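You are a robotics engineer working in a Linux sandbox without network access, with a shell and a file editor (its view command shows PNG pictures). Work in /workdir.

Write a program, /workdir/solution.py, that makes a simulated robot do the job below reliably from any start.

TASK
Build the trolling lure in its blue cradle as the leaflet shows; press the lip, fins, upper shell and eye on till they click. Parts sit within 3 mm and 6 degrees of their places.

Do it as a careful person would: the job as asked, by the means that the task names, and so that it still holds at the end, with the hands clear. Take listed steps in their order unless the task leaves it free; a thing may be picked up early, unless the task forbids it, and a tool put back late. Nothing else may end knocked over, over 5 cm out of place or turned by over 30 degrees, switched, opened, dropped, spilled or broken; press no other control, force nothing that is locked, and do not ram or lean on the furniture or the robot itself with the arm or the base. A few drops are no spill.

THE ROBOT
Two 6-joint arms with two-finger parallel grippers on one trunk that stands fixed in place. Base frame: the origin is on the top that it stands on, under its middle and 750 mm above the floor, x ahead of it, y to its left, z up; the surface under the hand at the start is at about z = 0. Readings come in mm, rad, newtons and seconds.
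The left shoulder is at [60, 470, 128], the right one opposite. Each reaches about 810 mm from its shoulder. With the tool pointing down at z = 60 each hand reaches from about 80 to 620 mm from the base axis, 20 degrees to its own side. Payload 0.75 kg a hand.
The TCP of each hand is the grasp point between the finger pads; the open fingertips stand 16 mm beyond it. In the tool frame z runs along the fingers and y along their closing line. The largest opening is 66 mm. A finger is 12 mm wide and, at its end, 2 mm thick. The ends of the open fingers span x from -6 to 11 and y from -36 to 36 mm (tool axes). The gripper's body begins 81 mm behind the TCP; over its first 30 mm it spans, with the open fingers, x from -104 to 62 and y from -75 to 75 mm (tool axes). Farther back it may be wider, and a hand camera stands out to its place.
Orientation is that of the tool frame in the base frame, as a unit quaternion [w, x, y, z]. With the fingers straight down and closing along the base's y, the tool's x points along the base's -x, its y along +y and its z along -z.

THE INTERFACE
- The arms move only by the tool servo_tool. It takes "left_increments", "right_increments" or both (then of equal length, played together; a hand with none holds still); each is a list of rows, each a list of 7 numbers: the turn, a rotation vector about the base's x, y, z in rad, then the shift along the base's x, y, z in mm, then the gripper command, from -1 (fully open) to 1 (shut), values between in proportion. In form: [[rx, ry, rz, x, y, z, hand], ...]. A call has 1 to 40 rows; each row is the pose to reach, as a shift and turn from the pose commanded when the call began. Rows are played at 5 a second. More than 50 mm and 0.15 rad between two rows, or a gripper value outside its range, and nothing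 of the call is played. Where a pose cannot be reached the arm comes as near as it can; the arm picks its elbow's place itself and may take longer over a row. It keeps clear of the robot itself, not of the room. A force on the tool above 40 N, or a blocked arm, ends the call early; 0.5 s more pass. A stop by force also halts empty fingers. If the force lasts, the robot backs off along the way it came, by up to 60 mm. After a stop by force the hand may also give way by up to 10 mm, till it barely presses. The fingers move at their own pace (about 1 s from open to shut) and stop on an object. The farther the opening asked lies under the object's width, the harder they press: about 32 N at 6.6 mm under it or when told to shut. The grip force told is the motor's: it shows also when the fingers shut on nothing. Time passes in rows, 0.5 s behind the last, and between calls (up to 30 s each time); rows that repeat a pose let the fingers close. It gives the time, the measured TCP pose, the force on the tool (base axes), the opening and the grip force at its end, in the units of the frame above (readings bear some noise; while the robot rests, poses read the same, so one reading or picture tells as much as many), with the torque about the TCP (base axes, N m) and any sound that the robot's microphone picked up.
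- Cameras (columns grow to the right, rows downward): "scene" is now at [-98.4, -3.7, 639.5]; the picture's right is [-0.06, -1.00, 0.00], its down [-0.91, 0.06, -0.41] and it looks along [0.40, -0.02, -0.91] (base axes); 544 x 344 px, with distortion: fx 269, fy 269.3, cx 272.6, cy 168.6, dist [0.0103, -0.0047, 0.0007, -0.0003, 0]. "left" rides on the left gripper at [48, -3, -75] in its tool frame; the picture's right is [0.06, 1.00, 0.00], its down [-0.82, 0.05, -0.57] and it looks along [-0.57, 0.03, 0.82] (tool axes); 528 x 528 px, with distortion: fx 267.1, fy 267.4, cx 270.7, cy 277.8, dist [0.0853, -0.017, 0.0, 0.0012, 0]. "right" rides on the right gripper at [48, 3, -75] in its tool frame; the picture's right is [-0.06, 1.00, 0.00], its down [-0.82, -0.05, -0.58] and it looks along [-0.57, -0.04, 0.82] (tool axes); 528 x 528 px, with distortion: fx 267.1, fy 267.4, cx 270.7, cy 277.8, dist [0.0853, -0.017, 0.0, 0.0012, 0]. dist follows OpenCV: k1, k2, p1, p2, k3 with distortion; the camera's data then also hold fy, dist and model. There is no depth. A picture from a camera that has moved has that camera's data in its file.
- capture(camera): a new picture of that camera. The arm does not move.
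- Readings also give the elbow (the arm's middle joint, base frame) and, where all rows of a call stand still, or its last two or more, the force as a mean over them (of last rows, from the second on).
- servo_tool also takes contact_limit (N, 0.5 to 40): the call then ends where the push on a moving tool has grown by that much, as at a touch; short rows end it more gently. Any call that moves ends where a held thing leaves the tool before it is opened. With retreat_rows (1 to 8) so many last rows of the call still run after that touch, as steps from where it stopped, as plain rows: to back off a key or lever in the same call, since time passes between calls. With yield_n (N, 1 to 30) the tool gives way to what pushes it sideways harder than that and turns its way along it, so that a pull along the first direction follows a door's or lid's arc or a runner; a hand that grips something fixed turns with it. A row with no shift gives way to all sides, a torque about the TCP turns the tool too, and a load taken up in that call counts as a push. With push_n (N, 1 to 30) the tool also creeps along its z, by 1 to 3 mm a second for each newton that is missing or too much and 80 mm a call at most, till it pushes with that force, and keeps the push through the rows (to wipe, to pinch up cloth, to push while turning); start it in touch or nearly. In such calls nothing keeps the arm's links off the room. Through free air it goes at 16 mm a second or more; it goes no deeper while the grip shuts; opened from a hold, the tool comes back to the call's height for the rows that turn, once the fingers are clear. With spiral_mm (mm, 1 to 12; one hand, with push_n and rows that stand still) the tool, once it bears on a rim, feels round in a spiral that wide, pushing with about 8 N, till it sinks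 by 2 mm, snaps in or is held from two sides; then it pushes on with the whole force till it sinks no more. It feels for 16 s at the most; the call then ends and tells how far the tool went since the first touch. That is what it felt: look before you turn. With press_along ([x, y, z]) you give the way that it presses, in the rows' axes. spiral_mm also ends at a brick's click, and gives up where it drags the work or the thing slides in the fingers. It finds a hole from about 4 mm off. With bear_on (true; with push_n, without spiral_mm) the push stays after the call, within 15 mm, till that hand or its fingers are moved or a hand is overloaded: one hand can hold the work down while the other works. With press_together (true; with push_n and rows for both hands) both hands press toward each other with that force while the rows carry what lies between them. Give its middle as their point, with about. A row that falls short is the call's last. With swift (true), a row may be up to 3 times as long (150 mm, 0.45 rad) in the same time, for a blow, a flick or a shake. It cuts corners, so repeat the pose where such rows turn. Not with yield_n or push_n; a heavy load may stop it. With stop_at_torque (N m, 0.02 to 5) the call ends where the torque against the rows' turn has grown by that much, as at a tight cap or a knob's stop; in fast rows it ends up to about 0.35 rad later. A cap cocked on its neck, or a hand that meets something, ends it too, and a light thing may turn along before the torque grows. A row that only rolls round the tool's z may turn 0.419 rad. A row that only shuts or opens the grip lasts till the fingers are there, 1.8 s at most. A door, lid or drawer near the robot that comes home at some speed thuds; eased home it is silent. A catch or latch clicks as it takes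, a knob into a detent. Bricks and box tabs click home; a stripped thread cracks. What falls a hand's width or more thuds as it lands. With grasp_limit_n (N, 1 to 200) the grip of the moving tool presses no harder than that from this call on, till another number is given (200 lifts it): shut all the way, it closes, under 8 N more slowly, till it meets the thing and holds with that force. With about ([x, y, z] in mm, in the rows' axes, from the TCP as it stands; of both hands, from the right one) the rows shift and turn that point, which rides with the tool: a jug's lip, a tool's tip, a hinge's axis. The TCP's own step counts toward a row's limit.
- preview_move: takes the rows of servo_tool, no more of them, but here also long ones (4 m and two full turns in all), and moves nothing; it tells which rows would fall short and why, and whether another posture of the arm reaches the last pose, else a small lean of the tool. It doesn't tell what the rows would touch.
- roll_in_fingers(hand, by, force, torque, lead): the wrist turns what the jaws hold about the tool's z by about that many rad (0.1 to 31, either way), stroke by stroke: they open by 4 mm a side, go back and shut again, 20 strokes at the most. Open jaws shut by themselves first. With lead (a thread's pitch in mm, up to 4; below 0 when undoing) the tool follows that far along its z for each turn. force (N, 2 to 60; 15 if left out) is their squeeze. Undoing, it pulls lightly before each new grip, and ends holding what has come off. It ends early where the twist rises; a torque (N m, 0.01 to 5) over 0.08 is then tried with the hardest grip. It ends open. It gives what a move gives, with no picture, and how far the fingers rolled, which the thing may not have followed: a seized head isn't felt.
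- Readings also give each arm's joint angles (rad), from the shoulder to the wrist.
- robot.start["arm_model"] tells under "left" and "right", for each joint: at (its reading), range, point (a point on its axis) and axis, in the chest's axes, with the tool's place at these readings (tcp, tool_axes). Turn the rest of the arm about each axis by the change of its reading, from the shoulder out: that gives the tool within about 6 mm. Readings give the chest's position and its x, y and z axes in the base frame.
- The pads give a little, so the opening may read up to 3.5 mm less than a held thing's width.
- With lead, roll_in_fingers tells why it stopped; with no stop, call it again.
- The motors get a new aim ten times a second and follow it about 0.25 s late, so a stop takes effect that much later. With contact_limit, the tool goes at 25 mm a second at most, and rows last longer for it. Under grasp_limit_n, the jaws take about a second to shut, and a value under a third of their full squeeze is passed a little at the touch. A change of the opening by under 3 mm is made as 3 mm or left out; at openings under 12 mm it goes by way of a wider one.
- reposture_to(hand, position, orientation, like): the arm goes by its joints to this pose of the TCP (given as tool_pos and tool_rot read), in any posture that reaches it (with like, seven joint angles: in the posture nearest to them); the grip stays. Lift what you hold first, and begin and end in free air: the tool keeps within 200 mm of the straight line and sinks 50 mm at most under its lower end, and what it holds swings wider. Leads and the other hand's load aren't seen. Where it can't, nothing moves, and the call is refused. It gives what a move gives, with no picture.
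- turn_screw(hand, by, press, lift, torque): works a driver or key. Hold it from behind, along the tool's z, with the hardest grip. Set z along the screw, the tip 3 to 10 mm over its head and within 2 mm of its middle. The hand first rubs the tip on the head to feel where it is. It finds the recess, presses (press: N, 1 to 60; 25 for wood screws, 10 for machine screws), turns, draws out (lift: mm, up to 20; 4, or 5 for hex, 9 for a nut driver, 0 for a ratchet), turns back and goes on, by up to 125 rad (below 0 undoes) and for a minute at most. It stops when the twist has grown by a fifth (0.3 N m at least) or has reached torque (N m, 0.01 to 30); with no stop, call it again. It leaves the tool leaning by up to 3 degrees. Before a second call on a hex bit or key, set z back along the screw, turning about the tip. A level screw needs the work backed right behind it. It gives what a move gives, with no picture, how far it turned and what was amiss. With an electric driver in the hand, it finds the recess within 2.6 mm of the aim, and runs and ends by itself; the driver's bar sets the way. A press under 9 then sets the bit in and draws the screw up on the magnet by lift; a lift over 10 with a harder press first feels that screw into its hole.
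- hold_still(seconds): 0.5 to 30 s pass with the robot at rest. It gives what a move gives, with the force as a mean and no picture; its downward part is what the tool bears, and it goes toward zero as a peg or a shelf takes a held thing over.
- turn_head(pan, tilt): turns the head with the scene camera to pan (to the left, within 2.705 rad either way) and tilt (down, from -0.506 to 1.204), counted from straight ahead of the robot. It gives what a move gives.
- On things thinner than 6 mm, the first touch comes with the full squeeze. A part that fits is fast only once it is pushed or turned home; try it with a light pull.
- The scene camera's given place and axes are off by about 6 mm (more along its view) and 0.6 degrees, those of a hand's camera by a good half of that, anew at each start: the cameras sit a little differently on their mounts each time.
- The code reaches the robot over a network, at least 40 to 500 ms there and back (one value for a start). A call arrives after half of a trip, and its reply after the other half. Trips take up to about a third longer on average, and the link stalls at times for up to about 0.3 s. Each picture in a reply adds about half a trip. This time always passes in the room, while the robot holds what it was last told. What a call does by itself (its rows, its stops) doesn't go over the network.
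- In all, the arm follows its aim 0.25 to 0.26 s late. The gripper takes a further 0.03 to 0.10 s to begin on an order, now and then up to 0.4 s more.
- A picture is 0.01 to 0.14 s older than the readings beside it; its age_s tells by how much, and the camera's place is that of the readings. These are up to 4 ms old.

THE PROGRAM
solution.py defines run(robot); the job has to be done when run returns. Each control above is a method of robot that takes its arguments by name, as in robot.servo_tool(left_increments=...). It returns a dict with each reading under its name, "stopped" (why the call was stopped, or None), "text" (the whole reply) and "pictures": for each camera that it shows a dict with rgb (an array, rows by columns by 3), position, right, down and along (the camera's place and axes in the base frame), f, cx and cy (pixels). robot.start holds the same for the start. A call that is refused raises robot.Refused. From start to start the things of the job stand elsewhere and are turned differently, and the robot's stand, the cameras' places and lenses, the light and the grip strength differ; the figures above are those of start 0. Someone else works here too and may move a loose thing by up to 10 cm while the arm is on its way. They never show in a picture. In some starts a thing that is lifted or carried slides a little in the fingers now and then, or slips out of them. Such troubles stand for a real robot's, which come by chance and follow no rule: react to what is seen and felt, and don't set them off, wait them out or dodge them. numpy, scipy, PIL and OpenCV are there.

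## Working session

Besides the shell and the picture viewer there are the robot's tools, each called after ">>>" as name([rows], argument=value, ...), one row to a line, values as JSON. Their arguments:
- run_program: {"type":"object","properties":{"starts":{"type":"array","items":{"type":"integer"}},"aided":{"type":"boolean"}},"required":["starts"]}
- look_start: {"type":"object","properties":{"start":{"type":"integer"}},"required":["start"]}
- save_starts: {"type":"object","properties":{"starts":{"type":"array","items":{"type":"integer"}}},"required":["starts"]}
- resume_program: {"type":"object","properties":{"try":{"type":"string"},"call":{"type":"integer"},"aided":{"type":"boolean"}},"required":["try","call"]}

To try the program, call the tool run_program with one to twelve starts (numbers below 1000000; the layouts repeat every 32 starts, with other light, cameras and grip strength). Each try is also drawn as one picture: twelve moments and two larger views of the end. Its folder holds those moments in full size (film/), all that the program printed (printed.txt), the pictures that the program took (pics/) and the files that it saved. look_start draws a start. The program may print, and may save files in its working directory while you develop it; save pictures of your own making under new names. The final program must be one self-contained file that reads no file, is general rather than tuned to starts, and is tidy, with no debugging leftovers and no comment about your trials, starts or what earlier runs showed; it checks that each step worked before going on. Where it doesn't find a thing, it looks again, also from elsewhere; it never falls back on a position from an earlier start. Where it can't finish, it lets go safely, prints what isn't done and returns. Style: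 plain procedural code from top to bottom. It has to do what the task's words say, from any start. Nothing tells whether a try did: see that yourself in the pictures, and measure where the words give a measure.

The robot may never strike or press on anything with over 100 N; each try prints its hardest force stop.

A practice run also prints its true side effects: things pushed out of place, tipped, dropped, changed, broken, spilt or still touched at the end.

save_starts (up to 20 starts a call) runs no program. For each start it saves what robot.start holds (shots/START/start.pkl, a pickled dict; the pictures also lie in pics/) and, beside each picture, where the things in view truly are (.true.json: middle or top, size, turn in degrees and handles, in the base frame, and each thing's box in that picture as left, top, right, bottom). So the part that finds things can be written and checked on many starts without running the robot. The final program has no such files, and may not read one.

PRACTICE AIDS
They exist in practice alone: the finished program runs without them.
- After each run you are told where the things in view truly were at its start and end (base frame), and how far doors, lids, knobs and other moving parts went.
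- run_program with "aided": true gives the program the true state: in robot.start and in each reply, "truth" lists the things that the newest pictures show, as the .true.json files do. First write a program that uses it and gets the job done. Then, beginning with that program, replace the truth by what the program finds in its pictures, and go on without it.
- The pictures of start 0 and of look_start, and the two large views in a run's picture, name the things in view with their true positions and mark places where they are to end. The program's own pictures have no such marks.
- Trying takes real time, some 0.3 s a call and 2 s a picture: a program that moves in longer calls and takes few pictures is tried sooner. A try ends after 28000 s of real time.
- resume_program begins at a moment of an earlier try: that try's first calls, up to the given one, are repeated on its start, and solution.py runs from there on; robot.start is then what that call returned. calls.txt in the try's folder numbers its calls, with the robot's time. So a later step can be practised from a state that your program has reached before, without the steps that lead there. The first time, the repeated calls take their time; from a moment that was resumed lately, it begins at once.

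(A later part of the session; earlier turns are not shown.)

```bash
cd /workdir && cat src/f_finding.py
```

```text
# ---------------------------------------------------------------- finding the parts

# The colours a kind may have, against the mat's grey: log red over green, and log yellow over blue.
HUES = {'belly fin': (.7, 3, .1, 1.05), 'tail fin': (.6, 1.6, .6, 2.5), 'back fin': (-3, -.35, -.2, .8),
        'brass': (-.1, .55, .7, 3), 'eye': (-.1, .55, .7, 3), 'lead': (-.2, .2, -.3, .3), 'ball': (-.2, .25, -.2, .45),
        'swivel': (-.2, .25, -.3, .4), 'lip': (-.3, .15, -.35, .3), 'lower shell': (-.15, .3, -.1, .6),
        'upper shell': (-.6, 1.2, .8, 4)}
YAWS = spin(2, np.radians(np.arange(0, 360, 15)))
FLIP, ON_SIDE = spin(0, np.pi), spin(1, np.pi / 2)
ROLLS = spin(1, np.radians((0, 30, -30, 60, -60, 90)))      # a swivel's barrel lies on any of its flats


def on_peg(toward):
    """A fin lies level on its holders, or on its peg and its blade's edge with either face up."""
    tipped = [turn(0.17 * np.cross(UP, face @ unit(toward))) @ face for face in (np.eye(3), FLIP)]
    return np.vstack([YAWS] + [YAWS @ R for R in tipped])


RESTING = {'ball': YAWS[:1], 'lead': np.vstack([YAWS[:1], YAWS[:12] @ ON_SIDE]),
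           'brass': np.vstack([YAWS[:1], YAWS[:12] @ ON_SIDE]), 'swivel': np.vstack(YAWS @ ROLLS[:, None]),
           'eye': np.vstack([YAWS[:1], [FLIP], YAWS[::2] @ spin(1, 0.75), YAWS[::2] @ spin(1, 2.0)]),
           'lip': np.vstack([YAWS @ ON_SIDE, YAWS @ spin(0, 0.138)]), 'tail fin': on_peg((0, -1, 0))[:48],
           'belly fin': on_peg((-1, -.3, 0)), 'back fin': on_peg((1, 0, 0)),
           'lower shell': YAWS, 'upper shell': YAWS}
ANY_TILT = np.vstack([spin(1, np.radians((0, 45, 90, 135, 180)))]
                     + [spin(1, tilt) @ YAWS[::step] for tilt, step in zip(np.radians((30, 65, 115, 150)), (4, 3, 3, 4))]
                     + [ON_SIDE @ YAWS[3::3]])
# The turns that leave a part looking the same.
OVER = np.array([np.eye(3), spin(1, np.pi)])
SAME = {kind: pose(R=turns) for kinds, turns in (
    (SHAPES, OVER[:1]), (('swivel', 'lip', 'tail fin'), OVER), (('lead', 'brass'), np.vstack([YAWS, YAWS @ FLIP])),
    (('eye',), YAWS), (('ball',), np.vstack([YAWS @ spin(0, roll) for roll in (0, -.2, .2)]))) for kind in kinds}
# These look the same either way up, but click only one way up, which has to be found by trying.
KEYED = ('lip', 'tail fin')
WAYS = {kind: turns[:1] if kind in KEYED else turns for kind, turns in SAME.items()}
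# Where the kit's holders take the parts.
HOMES = {'lower shell': [pose((100, 129, 34))], 'upper shell': [pose((100, -140, 20))],
         'lead': [pose((-105, y, 21)) for y in (270, 220)], 'brass': [pose((-53, y, 20)) for y in (270, 220)],
         'ball': [pose((8, y, 24)) for y in (270, 220, 170)],
         'swivel': [pose((22, y, 23), spin(2, np.pi)) for y in (100, 38, -24)],
         'lip': [pose((28, -157.8, 31))], 'eye': [pose((28, -231.7, 20))]}
SURE = {'lower shell': .45, 'upper shell': .42, 'lead': .36, 'brass': .3, 'ball': .36, 'swivel': .45, 'lip': .48,
        'belly fin': .45, 'back fin': .45, 'tail fin': .45, 'eye': .42}
MIDDLES = {kind: (cloud.min(0) + cloud.max(0)) / 2 for kind, cloud in CLOUDS.items()}
RADII = {kind: np.linalg.norm(cloud - MIDDLES[kind], axis=1).max() for kind, cloud in CLOUDS.items()}


def middle(kind, T):
    return carry(T, MIDDLES[kind][None])[..., 0, :]


def learn_grey(hand, views):
    spots = box(np.arange(-5, 60, 10), np.arange(-300, 300, 10), MAT_TOP)
    found = [colours(view, project(view, spots))[in_sight(view, spots)] for view in views]
    ARMS[hand]['grey'] = np.median(np.log(np.vstack(found) + 6), axis=0)


def in_sight(view, points):
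    ahead = unit(points - view['pose'][:3, 3]) @ view['pose'][:3, 2] > 0.55
    return ahead & (sample(view['free'], project(view, points), False) > 0)


def has_hue(kind, view, rgb):
    red, green, blue = np.moveaxis(np.log(rgb + np.float32(6)) - ARMS[view['hand']]['grey'].astype(np.float32), -1, 0)
    low, high, dull, vivid = HUES[kind]
    redness, yellowness = red - green, (red + green) / 2 - blue
    return (low < redness) & (redness < high) & (dull < yellowness) & (yellowness < vivid)


def blocks_of(tops, bottom=MAT_TOP):
    return [box((x - a / 2, x + a / 2), (y - b / 2, y + b / 2), (bottom, top)) for x, y, a, b, top in tops]


def rim_of(x, y, length, width, top):
    """A rectangle's rim as short pieces."""
    return [piece for side in (-.5, .5) for k in np.arange(-.45, .5, .1)
            for piece in ((x + side * length, y + k * width, 0, width / 10, top),
                          (x + k * length, y + side * width, length / 10, 0, top))]


WOODEN_BLOCKS = blocks_of(HOLDERS + STANDS)
RIB_BLOCKS = blocks_of(RIBS + POSTS)
RIM_BLOCKS = blocks_of(rim_of(*PLATE)) + blocks_of(rim_of(0, 0, *2 * MAT_HALF, MAT_TOP), 0)


def floor_at(places, lure_too=True):
    """The height of the table, the mat, the cradle's plate or the lower shell's face at these places."""
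    on_plate = (np.abs(places[..., :2] - PLATE[:2]) < np.array(PLATE[2:4]) / 2).all(-1)
    floor = np.where(on_plate, PLATE[4], MAT_TOP * (np.abs(places[..., :2]) < MAT_HALF).all(-1))
    if lure_too and any(part['seat'] is not None for part in PARTS):
        x, y = np.moveaxis(places[..., :2] - CRADLE[:2, 3], -1, 0)
        floor = np.where(np.abs(x) < np.interp(y, *np.transpose(SHELL_WIDTHS), left=0, right=0), CRADLE[2, 3], floor)
    return floor


def is_grey(kind):
    return HUES[kind][0] < 0 < HUES[kind][1] and HUES[kind][2] < 0


def unexplained(views, kind, spots):
    """A map over the spots, of a kind's colour or, if it is grey, of edges that nothing known explains."""
    known = [part for part in PARTS if part['kind'] != 'lower shell' or part['seat'] is None]
    total = weights = np.zeros(spots.shape[:2])
    for view in views:
        free = without(view, known, 10)['free']
        for block in WOODEN_BLOCKS + is_grey(kind) * (RIB_BLOCKS + RIM_BLOCKS * (kind != 'ball')):
            blot(free, view, block, 7)
        pixels = project(view, spots)
        if kind == 'ball':
            signs = 2 * shine(view, spots - 2 * UP)
        elif is_grey(kind):
            plain = cv2.morphologyEx(view['smooth'], cv2.MORPH_OPEN, np.ones((3, 3)))
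            plain = cv2.GaussianBlur(np.log(plain / np.float32(64) + 12), (0, 0), 0.8)
            edges = np.sqrt(sum(cv2.Sobel(plain, cv2.CV_32F, *k) ** 2 for k in ((1, 0), (0, 1))).mean(2)) / 8
            signs = np.clip((sample(edges, pixels) - .015) / .05, 0, 1)
        else:
            signs = has_hue(kind, view, colours(view, pixels))
        near = np.minimum(150 / np.linalg.norm(spots - view['pose'][:3, 3], axis=-1), 1) ** 2
        weight = in_sight(dict(view, free=free), spots) * near
        total, weights = total + weight * signs, weights + weight
    return cv2.GaussianBlur(total, (0, 0), 1) / (cv2.GaussianBlur(weights, (0, 0), 1) + 0.1)


def best_views(views, place, count=4):
    """The nearest views that show a place, from differing sides."""
    around = place + box((-7, 7), (-7, 7), (0,))
    showing = [view for view in views if in_sight(view, around).sum() >= 3]
    chosen = []
    for view in sorted(showing, key=lambda view: np.linalg.norm(view['pose'][:3, 3] - place)):
        if all(np.linalg.norm(view['pose'][:3, 3] - other['pose'][:3, 3]) > 15 for other in chosen):
            chosen.append(view)
    return chosen[:count]


def slide_over(kind, views, T, shifts):
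    """The best of these shifts of a pose, by the edges under its outline, and its score."""
    total, count = 0, 10
    for view in views:
        points, at, normal, bright = silhouette(kind, view, T)
        points, at, normal, bright = (column[::len(at) // 30 + 1] for column in (points, at, normal, bright))
        guides = carry(T, points if 'shell' in kind else MIDDLES[kind][None])
        moved = at + project(view, guides + shifts[:, None]) - project(view, guides)
        if len(at):
            apart = 1.5 + RADII[kind] / 20
            inside, outside = colours(view, moved - apart * normal), colours(view, moved + apart * normal)
            step = contrast(inside, outside, bright, SHAPES[kind][1]) * 60 / ((inside + outside).mean(-1) / 2 + 12)
            total, count = total + np.clip(step / 20, -0.3, 1).sum(1), count + len(at)
    return (total.max() / count, shifted(T, shifts[total.argmax()])) if count > 10 else (0.0, T)


def likeness(kind, views, T):
    """The share of the part's body that shows the part's colour. Glare may pale a colour in some of the views."""
    body = carry(T, MIDDLES[kind] + 0.8 * (CLOUDS[kind][::len(CLOUDS[kind]) // 100] - MIDDLES[kind]))
    seen = [has_hue(kind, view, colours(view, project(view, body))[in_sight(view, body)]) for view in views]
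    shares = [like.mean() for like in seen if len(like) > 10] or [0]
    return np.mean(shares) if is_grey(kind) else max(shares)


def shine(view, places):
    """How much of a highlight shows where balls at these places would mirror the lamps overhead, from 0 to 1."""
    mirror = places + 6 * unit(unit(view['pose'][:3, 3] - places) + UP)
    return sample(view['glint'], project(view, mirror)) / 255


def by_shine(views, T):
    """A ball's pose moved to where its highlight shows best, and how well."""
    places = T[:3, 3] + box(np.arange(-5, 5.1, 0.5), np.arange(-5, 5.1, 0.5), 0)
    seen = np.array([in_sight(view, places) for view in views] + [0 * places[:, 0]])
    level = sum(shine(view, places) * weight for view, weight in zip(views, seen)) / (seen.sum(0) + 0.3)
    best = cv2.GaussianBlur(level.reshape(21, 21), (0, 0), 2).argmax()
    return pose(places[best], T[:3, :3]), level[best]


def outshines(views, place, radii=(5.5, 7.5)):
    """How much brighter the middle of a ball at this place is than the most of it and its rim, from 0 to 1."""
    inner = place + box(*[np.linspace(-2.8, 2.8, 7)] * 3)
    ratios = [0.0]
    for view in views:
        ray = unit(place - view['pose'][:3, 3])
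        across = unit(np.cross(ray, (1, 0, 0)))
        rim = place + lathe([(radius, 0) for radius in radii]) @ np.array([across, np.cross(ray, across), ray])
        values = [colours(view, project(view, points)).min(-1) + 12 for points in (inner, rim)]
        ratios.append(np.percentile(values[0], 99) / max(np.percentile(values[0], 65), np.percentile(values[1], 80)))
    return np.clip((np.mean(ratios[1:] or ratios) - 1.05) / 0.4, 0, 1)


def by_ring(views, T):
    """A swivel's pose rolled onto the flat at which its bright ring shows best."""
    centre, ring = carry(T, np.array([[0, 23, 0]])), lathe([(4.9, 0)], 24)[np.r_[:15, 22:24]] + [0, 23, 0]
    total = 0.05 * (np.arange(len(ROLLS)) == 0)
    for view in views:
        if in_sight(view, carry(T, ring)).mean() > 0.8:
            scale = view['focal'][0] / np.linalg.norm(view['pose'][:3, 3] - centre)
            at = project(view, carry(T @ pose(R=ROLLS), ring))[:, None]
            outward = unit(at - project(view, centre))
            at = at + scale * box(np.arange(-1.5, 1.6, .25), np.arange(-1.5, 1.6, .25), 0)[:, None, :2]
            on, *beside = (np.log(colours(view, at + scale * by * outward).mean(-1) + 12) for by in (0, 1.6, -1.6))
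            total = total + np.clip(on - np.max(beside, axis=0), 0, 0.6).mean(-1).max(-1)
    return T @ pose(R=ROLLS[total.argmax()])


def even_top(views, T):
    """Whether a weight at T stands upright and shows one even shade all over its top."""
    top = T[:3, 3] + lathe([(1, 11), (3.5, 11)])
    shades = [np.log(colours(view, project(view, top)).mean(-1) + 6).std() for view in views]
    return abs(T[2, 2]) > 0.9 and np.median(shades or [1]) < 0.06


def tried_at(kind, views, place, thorough=False):
    """The likeliest poses of a part of this kind at a place: at rest on the floor or, if thorough, in any way."""
    size, turns = RADII[kind], RESTING[kind]
    reach = np.linspace(-1, 1, 7) * max(size / 3, 5.4)
    shifts = box(reach, reach, (0, 6, 12) if 'fin' in kind or thorough else (0,))
    floors = np.unique(floor_at(place + box((-6, 0, 6), (-6, 0, 6), 0))) if size < 15 or thorough else [floor_at(place)]
    if kind == 'ball':
        return [pose((*place[:2], floor + 6)) for floor in floors]
    if 'shell' in kind:
        turns = (spin(2, np.radians(np.arange(0, 360, 6)))[:, None] @ spin(0, np.array([0, -.15, .15])[:1 + 2 * thorough]))
        shifts, floors = box(np.arange(-35, 36, 7), np.arange(-35, 36, 7), (0, 11, 22)), [floor_at(place)]
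    elif thorough:
        turns = YAWS[::2, None] @ ANY_TILT[:len(ANY_TILT) if size > 15 else 5]
    tries = []
    for floor in floors:
        for R in turns.reshape(-1, 3, 3):
            T = pose(place - R @ MIDDLES[kind], R)
            T[2, 3] = floor - (CLOUDS[kind] @ R[2]).min()
            tries.append(slide_over(kind, views[:4 - thorough], T, shifts))
    tries.sort(key=lambda tried: -tried[0])
    return [T for score, T in tries[:8 if thorough else 4 if size > 15 else 2] if score > 0.2]


def settled(kind, views, T, thorough=False):
    """A part fitted from a rough pose, with a score for how well the pictures bear it out."""
    if RADII[kind] > 15:
        for reaches in [(14, 11, 8)] * ('shell' in kind) + [(8, 6, 4, 3), (5, 3, 2, 2)]:
            T, share = fit_part(kind, views, T, [0.3] * 3 + [6] * 3, reaches)
    elif kind == 'ball':
        T, glint = by_shine(views, T)
        T, share = fit_part(kind, views, T, [0.1] * 3 + [0.3, 0.3, 0.1], (3, 2, 2))
        share = glint * outshines(views, T[:3, 3]) * (0.6 + min(share, 0.4))
    else:
        T, share = fit_part(kind, views, T, [0.1 + 0.2 * thorough] * 3 + [6, 6, 0.4 + 3 * thorough], (4, 3, 2, 2))
    points = carry(T, CLOUDS[kind][::4])
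    if kind == 'lead':
        share *= 1.35 if even_top(views, T) else 0.9
    if RADII[kind] < 15:
        share *= min(np.mean([in_sight(view, points).mean() for view in views] or [0]) / 0.9, 1)
    floors = np.array([floor_at(points + by, False) for by in box((-3, 3), (-3, 3), 0)])
    lies = (floors.min(0) - points[:, 2]).max() < 4 and (points[:, 2] - floor_at(points)).min() < 17
    score = share * min(likeness(kind, views, T) / 0.4, 1) * (lies or 'shell' in kind) * (1 if len(views) > 1 else 0.5)
    for other, place in WORLD['doubted']:
        score *= 0.8 if other == kind and np.linalg.norm(place - middle(kind, T)) < 6 else 1
    return {'kind': kind, 'pose': T, 'score': score, 'hand': None, 'seat': None, 'views': views}


def levelled(kind, R, resting):
    """R tipped into the nearest of these ways of lying."""
    ups = (resting[:, 2] @ SAME[kind][:, :3, :3]).reshape(-1, 3)
    return turn(np.cross(R @ ups[(ups @ R[2]).argmax()], UP)) @ R


def rested(kind, views, T):
    """A fitted pose, or, if the pictures bear that out about as well, the like one at rest on the ground or in a holder."""
    if kind == 'ball':
        return T
    homes = [home for home in HOMES.get(kind, []) if np.linalg.norm(home[:3, 3] - T[:3, 3]) < 4 + 4 * (kind == 'lip')]
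    ways = homes[0][:3, :3] @ ROLLS[:None if kind == 'swivel' else 1] if homes else RESTING[kind]
    level = levelled(kind, T[:3, :3], ways)
    level = pose(middle(kind, T) - level @ MIDDLES[kind], level)
    points = carry(level, CLOUDS[kind])
    ground = np.min([WORLD['ground'][cells(points + by)] for by in box((-1.5, 1.5), (-1.5, 1.5), 0)], axis=0)
    drop = homes[0][2, 3] - level[2, 3] if homes else (np.maximum(ground, floor_at(points)) - points[:, 2]).max()
    spread = [.01, .01, .1, 3, 3, .2]
    sight = np.sum([unit(view['pose'][:3, 3] - level[:3, 3]) for view in views] + [UP], axis=0)
    level, share = fit_part(kind, views, shifted(level, drop * sight / sight[2]), spread, (5, 3, 2, 2))
    if kind == 'swivel':
        level, share = fit_part(kind, views, by_ring(views, level), spread, (3, 2, 2))
    free = fit_part(kind, views, T, POSE_NOISE, (2,))[1]
    trace('rested', displacement(T, level), share, free)
    return level if -14 < drop < 5 and share > (0.9 if 'fin' in kind or drop < -5 else 0.8) * free else T


def candidates(views, kind, around, radius, thorough):
    """Fits of a kind at the places where the views show most signs of it."""
    xs, ys = (np.arange(c - r, c + r, 2.0) for c, r in zip(around, radius))
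    spots = np.stack([*np.meshgrid(xs, ys, indexing='ij'), np.zeros((len(xs), len(ys)))], -1)
    open_table = cv2.dilate(WORLD['walls'][cells(spots)], np.ones((9, 9))) == 0
    count = (20 if RADII[kind] < 15 else 12) if is_grey(kind) and 'shell' not in kind else 4 + 6 * (RADII[kind] < 15)
    found, tried = [], [np.full(3, np.inf)]
    clear = [without(view, [part for part in PARTS if part['kind'] != 'lower shell' or part['seat'] is None], 3)
             for view in views]
    for height in {'lead': (8, 20), 'lip': (3, 22), 'ball': (8,)}.get(kind, (8, 20)[:1 + thorough]):
        spots[..., 2] = floor_at(spots) + height
        blur = 7.5 if (kind, height) == ('lip', 3) else max(RADII[kind] / 6, 2)
        level = cv2.GaussianBlur((unexplained(views, kind, spots) * open_table).astype(np.float32), (0, 0), blur)
        peaks = np.argwhere((level == cv2.dilate(level, np.ones((5, 5)))) & (level > 0.1))
        for place in spots[tuple(peaks[np.argsort(-level[tuple(peaks.T)])].T)][:count // (1 + 2 * thorough)]:
            if np.linalg.norm((tried - place)[:, :2], axis=1).min() > 3:
                tried.append(place)
                near = best_views(clear, place)
                found += [settled(kind, near, T, thorough) for T in tried_at(kind, near, place, thorough)]
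    return found


def apart(part, other):
    """Whether a part can be where it is said to be, given another one. Things may lie on the lure."""
    if other['seat'] is not None and 'shell' in part['kind'] + other['kind']:
        return True
    inner = [carry(one['pose'], MIDDLES[one['kind']] + 0.7 * (CLOUDS[one['kind']][::8] - MIDDLES[one['kind']]))[:, :2]
             for one in (part, other)]
    return cKDTree(inner[0]).query(inner[1])[0].min() > 1.5


def missing():
    return {kind: count for kind in SHAPES
            if (count := len(SEATS.get(kind, [0])) - sum(part['kind'] == kind for part in PARTS)) > 0}


def accept(found, least):
    for part in sorted(found, key=lambda part: -part['score']):
        if part['score'] > least * SURE[part['kind']] and part['kind'] in missing() and all(
                apart(part, other) for other in PARTS if other['hand'] is None):
            part['pose'] = rested(part['kind'], part.pop('views'), part['pose'])
            if part['kind'] in KEYED and part['pose'][2, 2] < 0:
                part['pose'] = part['pose'] @ pose(R=OVER[1])
            PARTS.append(part)


def find_parts(views, around=(0, 0), radius=(250, 480), wanted=SHAPES, thorough=False, least=1.0):
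    """Adds to the known parts those of the missing ones that these views show."""
    accept([settled(kind, best_views(views, middle(kind, T)), T) for kind in missing() for T in HOMES.get(kind, [])
            if kind in wanted and (np.abs(T[:2, 3] - around) < radius).all()], 1.3)
    for kinds in (('lower shell', 'upper shell'), ('tail fin', 'belly fin', 'back fin', 'eye', 'brass'),
                  ('lip', 'swivel'), ('ball', 'lead')):
        accept([part for kind in kinds if kind in missing() and kind in wanted
                for way in {thorough, thorough or 'fin' in kind}
                for part in candidates(views, kind, around, radius, way)], least)


def find_leaflet(views):
    """The pose of the middle of the leaflet's lower edge, or None."""
    xs, ys = np.arange(130, 220.0), np.arange(-360, 360.0)
    spots = np.stack([*np.meshgrid(xs, ys, indexing='ij'), np.zeros((len(xs), len(ys)))], -1)
    rise, weight = 0, 0.1
    for view in views:
        seen = in_sight(view, spots)
        value = np.log(colours(view, project(view, spots)).mean(-1) + 12)
        step = np.roll(value, -5, 0) - np.roll(value, 1, 0)
        rise, weight = rise + seen * np.clip(step / 0.3, -1, 1), weight + seen
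    along = np.r_[np.arange(-206, 207, 4), np.outer((-1, 1), np.arange(216, 260, 4)).ravel()]
    tries = box(np.arange(154, 190), np.arange(-90, 91, 3), np.radians(np.arange(-4, 4.1, 0.5)))
    points = np.dstack([tries[:, 1:2] + along - ys[0], tries[:, :1] - tries[:, 2:] * along - xs[0]])
    score = (sample((rise / weight).astype(np.float32), points) * np.sign(LEAFLET_HALF - np.abs(along))).mean(1)
    x, y, yaw = tries[score.argmax()]
    return pose((x, y, 0), spin(2, yaw)) if score.max() > 0.3 else None
```

```bash
cd /workdir && cat src/g_grasps.py src/h_handling.py
```

```text
# ---------------------------------------------------------------- choosing a grasp

def grasps(width, contact, yaws, depths, leans=np.arange(-50, 51, 10), price=0.0):
    """Rows of a tool pose in a part's frame, the part's width there and a price. The fingers close level
    through a point, lean about their closing line and end so far past the point, which may lie
    toward their lower corner."""
    return [(pose(contact, spin(2, np.radians(yaw)) @ spin(1, np.radians(lean)) @ DOWN) @ pose((aside, 0, depth)),
             width, price + 1.2 * rank + 0.4 * abs(aside))
            for rank, depth in enumerate(depths) for yaw in yaws for lean in leans
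            for aside in {0, 2.5 * np.sign(np.sin(np.radians(2 * lean)).round(3)) * (width < 20)}]


def from_below(rows):
    return [(pose(R=spin(1, np.pi)) @ T, width, price) for T, width, price in rows]


ALONG_X, ALONG_Y, ANY_WAY, UPRIGHT = (90, 270), (0, 180), (0,), (-10, 0, 10)
GRASPS = {
    'lower shell': [row for y, price in ((8, 0), (37, 1), (22, 2)) for leans, more in (((0,), 0), (UPRIGHT, 2))
                    for row in grasps(54, (0, y, 0), ALONG_X, (6, 4), leans, price + more)],
    'upper shell': grasps(54, (0, 30, 5), ALONG_X, (3, 1.5), (-20, *UPRIGHT, 20)),
    'lead': grasps(13, (0, 0, 6.5), ANY_WAY, (3.5, 1.5)), 'brass': grasps(11, (0, 0, 6), ANY_WAY, (3.5, 1.5)),
    'ball': grasps(12, (0, 0, 0), ANY_WAY, (2.5, 1)),
    'swivel': grasps(10, (0, 0, 0), ALONG_X, (0.7,), (0,)) + grasps(10, (0, 0, 0), ALONG_X, (0.7,), price=3)
    + grasps(10, (0, 0, 0), ALONG_X, (-0.2,), (0,), price=20),
    'lip': grasps(3, (0, 7.5, 4.5), ALONG_X, (2.5, 1)), 'eye': grasps(14, (0, 0, 3), ANY_WAY, (1.8, 0.5)),
    'belly fin': grasps(9, (0, 0, 4), ALONG_Y, (2, 0.8)), 'back fin': grasps(9, (0, 0, 4), ALONG_Y, (2, 0.8)),
    'tail fin': grasps(9, (0, 0, 4), ALONG_X, (2, 0.8))}
# Grasps that only serve to turn a part over, to stand it up or to take it out of a corner.
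STEEP = (-90, -70, -60, 60, 70, 90)
TURNING = {kind: [from_below(GRASPS[kind])] for kind in ('lip', 'belly fin', 'back fin', 'tail fin')}
TURNING.update(lead=[grasps(13, (0, 0, 3), ANY_WAY, (2.5,), STEEP)], brass=[grasps(11, (0, 0, 3), ANY_WAY, (2.5,), STEEP)],
               eye=[grasps(14, (0, 0, 3), ANY_WAY, (2.5, 1), np.arange(60, 301, 10))])
TURNING['swivel'] = [[(pose(R=roll) @ T, width, price) for T, width, price in GRASPS['swivel']] for roll in ROLLS[1:]]
BY_THE_ENDS = np.array([pose((0, 24.75, 0), spin(2, yaw) @ spin(1, lean) @ DOWN) @ pose((-5.3 * np.sign(lean), 0, 1.3))
                        for yaw in (0, np.pi) for lean in np.radians((-50, -47, 36, 39, 42))])
TURNING['lip'].append([(T, 49.5, 0) for T in BY_THE_ENDS])
TURNING['lip'] += [[(pose((0, y, 0), face @ ON_SIDE @ spin(2, yaw) @ DOWN) @ pose((0, 0, 1)), width, 0)
                    for face in OVER for yaw in (np.pi / 2, -np.pi / 2)] for y, width in ((38, 34.6), (9, 14))]
# How high over its seat a part meets the lure, and how high it may be when the fingers let go.
ENTRY = {'lower shell': 14, 'upper shell': 11, 'lead': 11, 'brass': 10, 'ball': 6.5, 'swivel': 5, 'lip': 7.5, 'eye': 6,
         'belly fin': 6, 'back fin': 6, 'tail fin': 6}
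RELEASE = dict(dict.fromkeys(SHAPES, 0.7), lead=2.5, brass=2.5, ball=4, swivel=2.4)
LOWEST = dict(RELEASE, swivel=-1)      # a swivel that drops rolls over, so it is set right down
# How much wider than a part the fingers stand when they go round it, and when they leave it.
PLAY, LEAVE = 9, 5


def nearest_same(kind, T, goal):
    """The goal, turned as near to T as the part's symmetry allows."""
    if kind == 'ball':
        return pose(goal[:3, 3], T[:3, :3])
    goals = goal @ SAME[kind]
    goal = goals[np.linalg.norm(gap(goals, T)[:, :3], axis=1).argmin()]
    return nudged(goal, gap(goal, T) * [0, 0, len(goals) > 2, 0, 0, 0])


def room_without(part):
    """The height map less this part, widened by several margins."""
    heights = height_map([part])
    return {by: widened(heights, by) for by in (0, 1, 3, 6, 10)}


def strain(hand, T, width, play, room):
    """How unwelcome poses are to the arm, and for what stands near the fingers."""
    cost = np.maximum(effort(hand, T), effort(hand, shifted(T, 25 * UP)))
    usable = np.isfinite(cost) & (T[..., 2, 2] < -0.55)
    fingers = carry(T[usable], np.vstack([finger_points(width - 2), finger_points(width + play)]))
    index = cells(fingers)
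    prices = np.where(clearance(room[10], T[usable], BODY) > 6, 0, np.inf)
    for by, least, price in ((0, -1, 1000), (0, 0.2, 10), (1, 0.2, 3), (3, 0.2, 2), (6, 0.2, 0.7)):
        prices += price * ((fingers[..., 2] - room[by][index]).min(-1) < least)
    cost[usable] += prices
    return np.where(usable & (cost < 1000), cost, np.inf)


def picks(hand, part, poses, width, room):
    """The lowest prices of taking the part with each of these grasps, and the tool's poses for it."""
    T = part['pose'] @ WAYS[part['kind']][:, None] @ poses
    prices = strain(hand, T, width, PLAY, room) + 0.1 * way_to(hand, T)
    for failed in WORLD['failed grasps']:
        prices += 3 * (np.linalg.norm(T[..., :3, :] - failed[:3], axis=-2) < [.3, .3, .3, 8]).all(-1)
    return prices.min(0), T[prices.argmin(0), np.arange(len(poses))]


def fittings(hand, kind, goal, poses, width, room):
    """The prices of these grasps at a goal and the tool's poses, for each way that the part may lie there."""
    T = shifted(goal, RELEASE[kind] * UP) @ WAYS[kind][:, None] @ poses
    return strain(hand, T, width, LEAVE, room) + 0.6 * np.abs(T[..., 1, 1]), T


def direct_plan(hand, part, goal, room):
    """The best way for a hand to take the part straight to its goal."""
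    poses, widths, prices = (np.array(column) for column in zip(*GRASPS[part['kind']]))
    more, T = picks(hand, part, poses, widths[0], room)
    prices = prices + more + fittings(hand, part['kind'], goal, poses, widths[0], room)[0].min(0)
    return {'price': prices.min(), 'hand': hand, 'tool': T[prices.argmin()], 'width': widths[0], 'rest': None}


def free_spots(part, hands, heights):
    """A few places on the mat which these hands reach with ease, the first with ample room for the part."""
    spots = box(np.arange(-130, 131, 8), np.arange(-290, 291, 8), MAT_TOP)
    level = cv2.distanceTransform((heights == MAT_TOP).astype(np.uint8), cv2.DIST_L2, 5)[cells(spots)]
    cost = (np.linalg.norm(spots - part['pose'][:3, 3], axis=1) / 5
            + sum(np.maximum(np.abs(np.linalg.norm(spots - shoulder(hand), axis=1) - 410) - 70, 0) for hand in hands))
    best = []
    for margin in (22, 22, 22, 5, 5):
        best.append(spots[(cost + 12 * np.maximum(min(RADII[part['kind']], 30) + margin - level, 0)).argmin()])
        cost[np.linalg.norm(spots - best[-1], axis=1) < 45] = np.inf
    return best


def set_on(kind, spot, R):
    """The poses of a part, turned like this, with its middle over a spot and its lowest point just above it."""
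    T = pose(spot - R @ MIDDLES[kind], R)
    T[..., 2, 3] = spot[2] + 0.5 - (R[..., 2, :] @ np.vstack(SHAPES[kind][0]).T).min(-1)
    return T


def tilt_of(kind, R):
    """How far a part that is turned like this is from lying as it does in the lure."""
    upright = (R[..., 2, :] @ WAYS[kind][:, :3, 2].T).max(-1)
    return np.arccos(np.clip(upright, -1, 1)) * (kind != 'ball')


LEVEL_TURNS = (YAWS[:, None] @ spin(1, np.radians(np.arange(-50, 51, 10))) @ DOWN).reshape(-1, 3, 3)
# A lip must be stood up exactly or laid flat; one that is upside down is let go at a slant, to topple.
LIP_RESTS = np.vstack([RESTING['lip']] + [YAWS @ spin(1, roll) for roll in (-np.pi / 2, 2.6, -2.6)])


def landings(hand, part, goal, room):
    """Spots for this hand to set the part down, and for each spot and heading the price of its way on to the goal."""
    kind = part['kind']
    spots = free_spots(part, (hand, nearer_hand(goal[:3, 3])), room[0])
    rests = np.array([set_on(kind, spot, YAWS[:1 if len(WAYS[kind]) > 2 else None]) for spot in spots])
    poses, widths, prices = (np.array(column) for column in zip(*GRASPS[kind]))
    onward = np.full(rests.shape[:2], 20.0)
    for side in HANDS:
        cost = prices + fittings(side, kind, goal, poses, widths[0], room)[0].min(0)
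        best = cost.argsort()[:10]
        T = rests[:, :, None, None] @ WAYS[kind][:24, None] @ poses[best]
        onward = np.minimum(onward, (strain(side, T, widths[0], PLAY, room) + cost[best]).min((2, 3)))
    return spots, onward


def best_rest(hand, part, in_hand, width, landing, room):
    """The price of the best way to set down a part that is held like this, and the part's pose there."""
    kind, (spots, onward) = part['kind'], landing
    R = np.vstack([LEVEL_TURNS @ spin(0, cant) for cant in np.radians((0, 30, -30))[:3 if kind == 'swivel' else 1]])
    R = R @ in_hand[:3, :3]
    R = LIP_RESTS if kind == 'lip' else R[tilt_of(kind, R) < tilt_of(kind, R).min() + 0.4]
    tilt = tilt_of(kind, R)
    rests = np.array([set_on(kind, spot, R) for spot in spots])
    prices = strain(hand, rests @ inverse(in_hand), width, LEAVE, room) + 14 * tilt + 0.3 * np.arange(len(spots))[:, None]
    heading = np.einsum('yij,rwij->ryw', YAWS[:onward.shape[1]], R[:, None] @ WAYS[kind][:, :3, :3]).max(2).argmax(1)
    prices += np.where(tilt < 0.4, onward[:, heading] - onward.min(), 5)
    if kind == 'lip':
        flat = np.isfinite(prices) & (np.abs(R[:, 2, 0]) > 0.9)
        standing_up = [strain(side, rests[flat][:, None] @ BY_THE_ENDS, 49.5, PLAY, room) for side in HANDS if flat.any()]
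        prices[flat] += np.sort(np.hstack(standing_up)).clip(0, 20)[:, :3].mean(1) if flat.any() else 0
    return prices.min(), rests.reshape(-1, 4, 4)[prices.argmin()]


def relay_plan(hand, part, goal, room):
    """The best way for a hand to set the part down again, better placed and turned for its way to the goal."""
    landing, plans = landings(hand, part, goal, room), [{'price': np.inf}]
    for rows in [GRASPS[part['kind']]] + TURNING.get(part['kind'], []):
        poses, widths, prices = (np.array(column) for column in zip(*rows))
        more, T = picks(hand, part, poses, widths[0], room)
        prices, leans = prices + more, np.arctan2(poses[:, 2, 0], -poses[:, 2, 2]).round(2)
        for lean in np.unique(leans[np.isfinite(prices)]):
            best = np.where(leans == lean, prices, np.inf).argmin()
            price, rest = best_rest(hand, part, inverse(T[best]) @ part['pose'], widths[0], landing, room)
            plans.append({'price': prices[best] + price, 'hand': hand, 'tool': T[best], 'width': widths[0], 'rest': rest})
    return min(plans, key=lambda plan: plan['price'])


def plan_for(part, goal, patience, hands=HANDS):
    """The best direct plan, or the best one by way of the mat if that is cheaper by more than the patience."""
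    room = room_without(part)
    plans = [direct_plan(hand, part, goal, room) for hand in hands]
    if min(plan['price'] for plan in plans) > patience:
        relays = [relay_plan(hand, part, goal, room) for hand in hands]
        plans += [dict(plan, price=plan['price'] + patience) for plan in relays]
    return min(plans, key=lambda plan: plan['price'])


# ---------------------------------------------------------------- taking a part

def lure():
    return next(part for part in PARTS if part['kind'] == 'lower shell')


def views_on(part, views):
    """The views, less what the other parts hide of this one."""
    shell, centre = lure(), middle(part['kind'], part['pose'])
    if part is shell:
        return [without(view, [other for other in PARTS if other is not shell], 5) for view in views]
    others = [other for other in PARTS if other is not part and not ('shell' in other['kind'] and other['seat'] == 0)]
    return [dict(without(view, [other for other in others if (middle(other['kind'], other['pose']) - centre)
                                @ unit(view['pose'][:3, 3] - centre) > 2]), face=shell['pose']) for view in views]


def backed(T, by):
    return T @ pose((0, 0, -by))


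def approach(robot, hand, T):
    """Brings the fingers to T along their own direction."""
    settle(robot, hand, backed(T, 16), within=1.0)
    for back in (9, 4, 1):
        step_to(robot, hand, backed(T, back)[:3, 3])
    settle(robot, hand, T, within=0.5, angle=0.1)


def shut(robot, hand):
    ARMS[hand]['grip'] = 1.0
    slide(robot, hand, (0, 0, 0), hold=3, grasp_limit_n=200)


def holds(hand, width):
    return max(width - 3.6, 0.6) < ARMS[hand]['width'] < width + 1.5


def confirm(part, views):
    """Fits a lying part anew; tells whether it is still there."""
    kind, views = part['kind'], views_on(part, views)
    found = settled(kind, views, part['pose'])
    trace('confirm', part, found)
    if found['score'] < 0.7 * SURE[kind]:
        WORLD['doubted'].append((kind, middle(kind, part['pose'])))
        return False
    part['pose'] = rested(kind, views, found['pose'])
    return True


SIDE_STEPS = pose([(0, 55, -10), (0, -55, -10), (0, 35, -35), (0, -35, -35), (-25, 0, -30), (25, 0, -30), (0, 0, -40)])


def opening(plan):
    return plan['width'] + PLAY + 3 * (plan['width'] > 40)


def inspect(robot, plan):
    """Views from both sides of the planned grasp and from above it."""
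    hand, T = plan['hand'], backed(plan['tool'], 28)
    aim_grip(hand, opening(plan))
    sides = T @ SIDE_STEPS
    usable = (effort(hand, sides) < 11) & (clearance(widened(height_map(), 10), sides, hand_points(hand)) > 8)
    return [look(robot, hand) for place in [*sides[usable][:2], T] if travel(robot, hand, place)]


def take(robot, part, plan):
    """Picks a part up; tells whether the hand has it."""
    hand, T, width = plan['hand'], plan['tool'], plan['width']
    aim_grip(hand, opening(plan))
    if not is_near(tool(hand), backed(T, 28), 20, 0.2):
        travel(robot, hand, backed(T, 25))
    approach(robot, hand, T)
    trace('at', hand, T, plan['price'])
    if is_near(tool(hand), T, 4, 0.15):
        if part['kind'] == 'lip' and width > 3:
            sink(robot, hand, T[2, 3] - 2.5, 4)
        shut(robot, hand)
        if ARMS[hand]['width'] > width + 1.5:
            trace('wide', ARMS[hand]['width'])
            open_to(robot, hand, opening(plan))
            settle(robot, hand, backed(T, 1.5), within=0.4, angle=0.1)
            shut(robot, hand)
        trace('shut', ARMS[hand]['width'])
        if holds(hand, width):
            in_hand = inverse(tool(hand)) @ part['pose']
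            in_hand[1, 3] = (inverse(T) @ part['pose'])[1, 3]
            part.update({'hand': hand, 'in hand': in_hand, 'as taken': in_hand, 'width': width, 'seat': None})
            move(robot, hand, shifted(tool(hand), 22 * UP), 6.0)
        elif ARMS[hand]['width'] < 1:
            WORLD['doubted'].append((part['kind'], middle(part['kind'], part['pose'])))
    trace('lifted', hand)
    if part['hand'] and holds(hand, width):
        return True
    WORLD['failed grasps'].append(T)
    let_go(robot, hand)
    return False


def lift(robot, hand, by):
    bear(robot, hand, 0 * UP)
    move(robot, hand, shifted(tool(hand), by * UP), 5.0)


def let_go(robot, hand):
    """Opens the fingers a little and draws them off."""
    for part in PARTS:
        if part['hand'] == hand:
            part['hand'] = None
    if touches(hand):
        bear(robot, hand, -2.5 * UP)
    open_to(robot, hand, ARMS[hand]['width'] + 1.5 + LEAVE)
    T = tool(hand)
    step_to(robot, hand, backed(T, 7)[:3, 3])
    move(robot, hand, backed(T, 26), 6.0)


def put_down(robot, part, rest):
    """Sets the held part down on the mat, level if it is nearly so."""
    hand, kind = part['hand'], part['kind']
    R = levelled(kind, rest[:3, :3], RESTING[kind])
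    if np.trace(R.T @ rest[:3, :3]) > 2.96:
        rest = set_on(kind, np.array([*middle(kind, rest)[:2], MAT_TOP]), R)
    T = rest @ inverse(part['in hand'])
    travel(robot, hand, shifted(T, 22 * UP))
    if holds(hand, part['width']):
        settle(robot, hand, shifted(T, 8 * UP), within=2.0, angle=0.012 if kind == 'lip' else 0.04)
        sink(robot, hand, T[2, 3] - 1.5, 4)
    trace('down', displacement(rest, part['pose']), ARMS[hand]['force'])
    let_go(robot, hand)


# ---------------------------------------------------------------- watching the lure and the held part

def seat_pose(kind, seat):
    return CRADLE if kind == 'lower shell' else lure()['pose'] @ SEATS[kind][seat]


def place_lure(T):
    """Notes where the lure is, with all that sits in it."""
    lure()['pose'] = T
    for part in PARTS:
        if part['seat'] is not None and part is not lure():
            part['pose'] = seat_pose(part['kind'], part['seat'])


def refit(part, views, spread, others, shifts):
    """The part fitted from where it was, or from one of the other poses if that does clearly better; and its share."""
    kind, views, fits = part['kind'], views_on(part, views), []
    slid = sorted((slide_over(kind, views, T, shifts) for T in others), key=lambda tried: -tried[0])
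    for start in [part['pose']] + [T for _, T in slid[:2]]:
        T, share = fit_part(kind, views, start, spread, (6, 4, 3, 2, 2) if 'shell' in kind else (4, 3, 2, 2))
        far = np.linalg.norm(displacement(part['pose'], T).reshape(2, 3), axis=1) @ [0.4, 0.01]
        fits.append((share - 0.08 * bool(fits) - far * min(2 * fits[0][1] if fits else 1, 1), share, T))
    _, share, T = max(fits, key=lambda fit: fit[0])
    return T, share


def see_lure(views):
    """Fits the lure anew; tells whether it lies home in its cradle."""
    top = next((part for part in PARTS if part['kind'] == 'upper shell' and part['seat'] is not None), lure())
    tipped = CRADLE @ pose(R=spin(0, np.arange(-.2, .21, .05)))
    T, share = refit(top, views, [.02, .04 if top is lure() else .004, .01, 1.5, 1.5, 1.5], tipped,
                     box((0,), np.arange(-16, 17, 2), np.arange(0, 9, 2)))
    trace('lure', T, share)
    if share > 0.25:
        place_lure(T)
    off = np.abs(gap(CRADLE, lure()['pose']))
    return (off < np.array([0.02, 0.075, 0.04, 2.5, 2.5, 2]) + (top is not lure()) * np.array([.02, 0, 0, 0, 1, 4])).all()


def see_held(part, views, jolted):
    """Fits a held part anew, also where it has slid. Lead shows too faintly for a wide search, and a ball needs none."""
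    kind, T = part['kind'], tool(part['hand'])
    axes = np.kron(np.eye(2), T[:3, :3])
    spread = axes @ np.diag(np.square([.05, .06, .05, 2, .6, 2])) @ axes.T
    if kind == 'lead' and not jolted:
        fitted, share = fit_part(kind, views_on(part, views), T @ part['as taken'], spread / 40, (3, 2, 2))
    else:
        fitted, share = refit(part, views, spread, T @ pose(R=spin(1, np.arange(-.3, .31, .1))) @ part['in hand'],
                              box(np.arange(-6, 6.1), (0,), np.arange(-6, 6.1)) @ T[:3, :3].T)
    trace('held', inverse(T) @ fitted, part['in hand'], share)
    if share > 0.25 and kind != 'ball':
        in_hand = inverse(T) @ fitted
        swing = turn_vector(in_hand[:3, :3] @ part['as taken'][:3, :3].T)[1]
        if 'shell' in kind and abs(swing) > 0.07:
            # A shell may swing freely about the closing line; it then levels itself as it is set down.
            pivot = pose((0, 0, min(inverse(part['as taken'])[2, 3], 0)))
            in_hand = pivot @ pose(R=spin(1, -swing)) @ inverse(pivot) @ in_hand
            trace('swing', swing)
        part['pose'], part['in hand'] = T @ in_hand, in_hand


# ---------------------------------------------------------------- putting a part in its place

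CLICKING = {'lip': (0, 8.5, 7), 'belly fin': (0, 0, 6), 'back fin': (0, 0, 6), 'tail fin': (0, 0, 6),
            'upper shell': (0, 5, 18.7), 'eye': (0, 0, 9.3)}      # and where a finger presses each
# The lip enters its slot with its inner corner first, and a little outside its place.
LIP_ENTRY = pose((0, 1.0, 0), spin(0, 0.03))


def aim_pose(part, seat, height):
    """The held part's pose at this height on its way into its seat."""
    goal = seat_pose(part['kind'], seat)
    entry = goal @ LIP_ENTRY if part['kind'] == 'lip' else goal
    return shifted(nearest_same(part['kind'], part['pose'], entry), height * goal[:3, 2])


def height_over(part, seat):
    return gap(seat_pose(part['kind'], seat), part['pose'])[5]


def bring(robot, part, seat):
    """Carries the held part over its seat, with the other hand watching; tells whether it got there."""
    hand, kind, goal = part['hand'], part['kind'], seat_pose(part['kind'], seat)
    prices, T = fittings(hand, kind, goal, inverse(part['in hand'])[None], part['width'], room_without(part))
    best = (np.minimum(prices, 50 + effort(hand, T)) + 0.1 * way_to(hand, T)).argmin()
    travel(robot, hand, shifted(T[best, 0], (ENTRY[kind] + 13) * UP))
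    if holds(hand, part['width']):
        watch(robot, OTHER[hand], middle(kind, goal) + 10 * UP, goal[:3, 0] * (kind == 'lip'))
    return holds(hand, part['width'])


def line_up(robot, part, seat, jolted):
    """Lines the held part up just over its seat, by both cameras; tells whether it is there and still in the hand."""
    hand, kind = part['hand'], part['kind']
    angle = 0.008 if 'shell' in kind else 0.02 if kind == 'lip' else 0.03
    for attempt in range(5):
        views = [look(robot, side) for side in HANDS]
        if kind != 'lower shell':
            see_lure(views)
        see_held(part, views, jolted)
        aim, point = aim_pose(part, seat, ENTRY[kind] + 2.5), part['in hand'][:3, 3]
        T, miss = aim @ inverse(part['in hand']), displacement(part['pose'], aim)
        trace('miss', miss)
        if np.hypot(*miss[3:5]) < 0.6 and abs(miss[5]) < 1.5 and np.linalg.norm(miss[:3]) < 1.5 * angle:
            break
        if np.linalg.norm(miss[:3]) > angle * (1.5 if attempt else 1) and joint_room(hand, T) > -0.1:
            settle(robot, hand, shifted(T, 9 * UP), point, 9, angle)
        if part['pose'][2, 3] > aim[2, 3] + 7:
            step_to(robot, hand, aim[:3, 3] + 3 * UP, point)
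        settle(robot, hand, T, point, 0.35, 4)
        if ARMS[hand]['force'][2] > 8:
            trace('bumped')
            lift(robot, hand, 6)
            jolted = True
        if not holds(hand, part['width']):
            return False
    return is_near(part['pose'], aim, 4, 0.12)


def lower(robot, part, seat):
    """Lowers the held part into its seat, feeling for it if it lands on the rim; tells whether it went in."""
    hand, kind, point = part['hand'], part['kind'], part['in hand'][:3, 3]
    for height in (ENTRY[kind] + 0.3, ENTRY[kind] - 2):
        step_to(robot, hand, aim_pose(part, seat, height)[:3, 3], point)
    bottom = tool(hand)[2, 3] - height_over(part, seat) + LOWEST[kind]
    inside = max(ENTRY[kind] - 2.8, RELEASE[kind] + 1)
    sink(robot, hand, bottom)
    trace('low', gap(seat_pose(kind, seat), part['pose'])[3:], ARMS[hand]['force'])
    if height_over(part, seat) > inside and kind != 'lower shell':
        feel(robot, hand)
        sink(robot, hand, bottom)
        trace('felt', gap(seat_pose(kind, seat), part['pose'])[3:], ARMS[hand]['force'])
    return height_over(part, seat) < inside


def rock(robot, hand):
    """Pushes the held lure down and toward each of the cradle's stops, so that it drops between them."""
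    for force in ((0, 0, -8), (0, 17, -8), (0, -17, -8), (0, 5, -8)):
        bear(robot, hand, np.array(force, float))
        trace('rock', tool(hand)[:3, 3], ARMS[hand]['force'])


def press(robot, hand, clicks, most):
    """Presses down harder and harder, till more than so many clicks have been heard."""
    for force in range(12, most + 1, 3):
        if WORLD['clicks'] > clicks or ARMS[hand]['force'][2] < force - 1 and bear(robot, hand, -force * UP)['stopped']:
            break
        trace('press', force, tool(hand)[:3, 3], ARMS[hand]['force'].round())


def poke(robot, hand, part, clicks):
    """Presses a part that sits in its seat with the ends of the shut fingers, till it clicks."""
    T = pose(carry(part['pose'], np.array([CLICKING[part['kind']]]))[0] + 3 * UP, tool_turns((0, 10, 20)))
    across = np.abs(T[:, :3, 0] @ part['pose'][:3, 1]) * (part['kind'] == 'lip')
    T = T[(np.minimum(strain(hand, T, 2, 0, room_without(part)), 50 + effort(hand, T)) + 0.3 * way_to(hand, T)
           + 6 * across).argmin()]
    ARMS[hand]['grip'] = 1.0
    travel(robot, hand, backed(T, 22))
    approach(robot, hand, T)
    sink(robot, hand, T[2, 3] - 5)
    trace('poke', tool(hand)[:3, 3] - T[:3, 3] + 3 * UP, ARMS[hand]['force'])
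    press(robot, hand, clicks, 24 if part['kind'] == 'lip' else 30)
    bear(robot, hand, 0 * UP)
    move(robot, hand, backed(T, 24), 6.0)


def put_in(robot, part, seat, clicks):
    """Puts the held part into its seat, presses it home and lets go; tells whether it may be there now."""
    hand, kind, went_in = part['hand'], part['kind'], False
    for attempt in range(4):
        if bring(robot, part, seat) and line_up(robot, part, seat, attempt > 0):
            went_in = lower(robot, part, seat) or WORLD['clicks'] > clicks
        if went_in or not holds(hand, part['width']):
            break
        lift(robot, hand, 10)
    if not holds(hand, part['width']):
        trace('LOST', part)
        went_in = 'shell' not in kind and np.hypot(*gap(seat_pose(kind, seat), part['pose'])[3:5]) < 8
    elif not went_in:
        room = room_without(part)
        landing = landings(hand, part, seat_pose(kind, seat), room)
        put_down(robot, part, best_rest(hand, part, part['in hand'], part['width'], landing, room)[1])
    elif kind == 'lower shell':
        rock(robot, hand)
    elif kind in CLICKING:
        if kind == 'lip' and WORLD['clicks'] == clicks:
            inward = seat_pose(kind, seat) @ pose((0, -0.7, height_over(part, seat)))
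            step_to(robot, hand, inward[:3, 3], part['in hand'][:3, 3])
        press(robot, hand, clicks, 24)
    if part['hand']:
        let_go(robot, hand)
    if went_in:
        part['seat'], part['pose'] = seat, seat_pose(kind, seat)
    return went_in


def reseat(robot):
    """Takes the lure by its sides, where it rides on one of the cradle's stops, and rocks it in; gives the idle hand."""
    T = lure()['pose'] @ np.array([row[0] for row in GRASPS['lower shell']])
    _, hand, best = min((price, hand, best) for hand in HANDS
                        for best, price in enumerate(effort(hand, T) + 0.1 * way_to(hand, T) + 0.02 * T[:, 1, 3]))
    aim_grip(hand, 66)
    travel(robot, hand, backed(T[best], 35))
    approach(robot, hand, T[best])
    goal = CRADLE @ inverse(lure()['pose']) @ tool(hand)
    shut(robot, hand)
    if holds(hand, 54):
        if np.linalg.norm(gap(CRADLE, lure()['pose'])[3:5]) > 2:
            settle(robot, hand, shifted(goal, 8 * UP), within=0.6)
        sink(robot, hand, goal[2, 3])
        rock(robot, hand)
        place_lure(CRADLE)
    let_go(robot, hand)
    return OTHER[hand]


def lure_is_home(robot, watcher=None):
    """Looks whether the lure lies home in its cradle, and puts that right; gives the views that show it so, if any.

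    A watcher is sent for if neither hand sees both ends."""
    ends = carry(CRADLE, box(0, (-80, 80), 0))
    for _ in range(4):
        views = [look(robot, hand) for hand in HANDS]
        if watcher and not any(in_sight(view, ends).all() for view in views) and watch(robot, watcher, CRADLE[:3, 3]):
            views.append(look(robot, watcher))
        WORLD['lure home'] = see_lure(views)
        if WORLD['lure home']:
            return views
        trace('reseat')
        watcher = reseat(robot)
    return []


def lies_rolled(part, views):
    """Whether a seated swivel's ring stands at a slant; its pose is then noted so."""
    T = by_ring(views_on(part, views), part['pose']) if part['kind'] == 'swivel' else part['pose']
    if is_near(T, part['pose'], 1, 0.1):
        return False
    part['pose'], part['seat'] = T, None
    trace('rolled')
    return True


def sits(part, views):
    """Whether the views show a part in its seat. The seats' own rims must not pass for a ball or a swivel's barrel."""
    kind, T = part['kind'], part['pose']
    views = [view for view in views_on(part, views) if in_sight(view, carry(T, CLOUDS[kind][::20])).mean() > 0.4]
    if kind == 'ball':
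        T, glint = by_shine(views, T)
        share = glint * outshines(views, T[:3, 3], (4,)) * is_near(T, part['pose'], 4, 1)
    else:
        views = [without(view, [{'kind': 'ball', 'pose': T}] * (kind == 'swivel'), 8) for view in views]
        T, share = fit_part(kind, views, T, [.02] * 3 + [.5, .5, .7], (3, 2, 2))
    trace('seat', displacement(part['pose'], T), share, len(views))
    return share > 0.3
```

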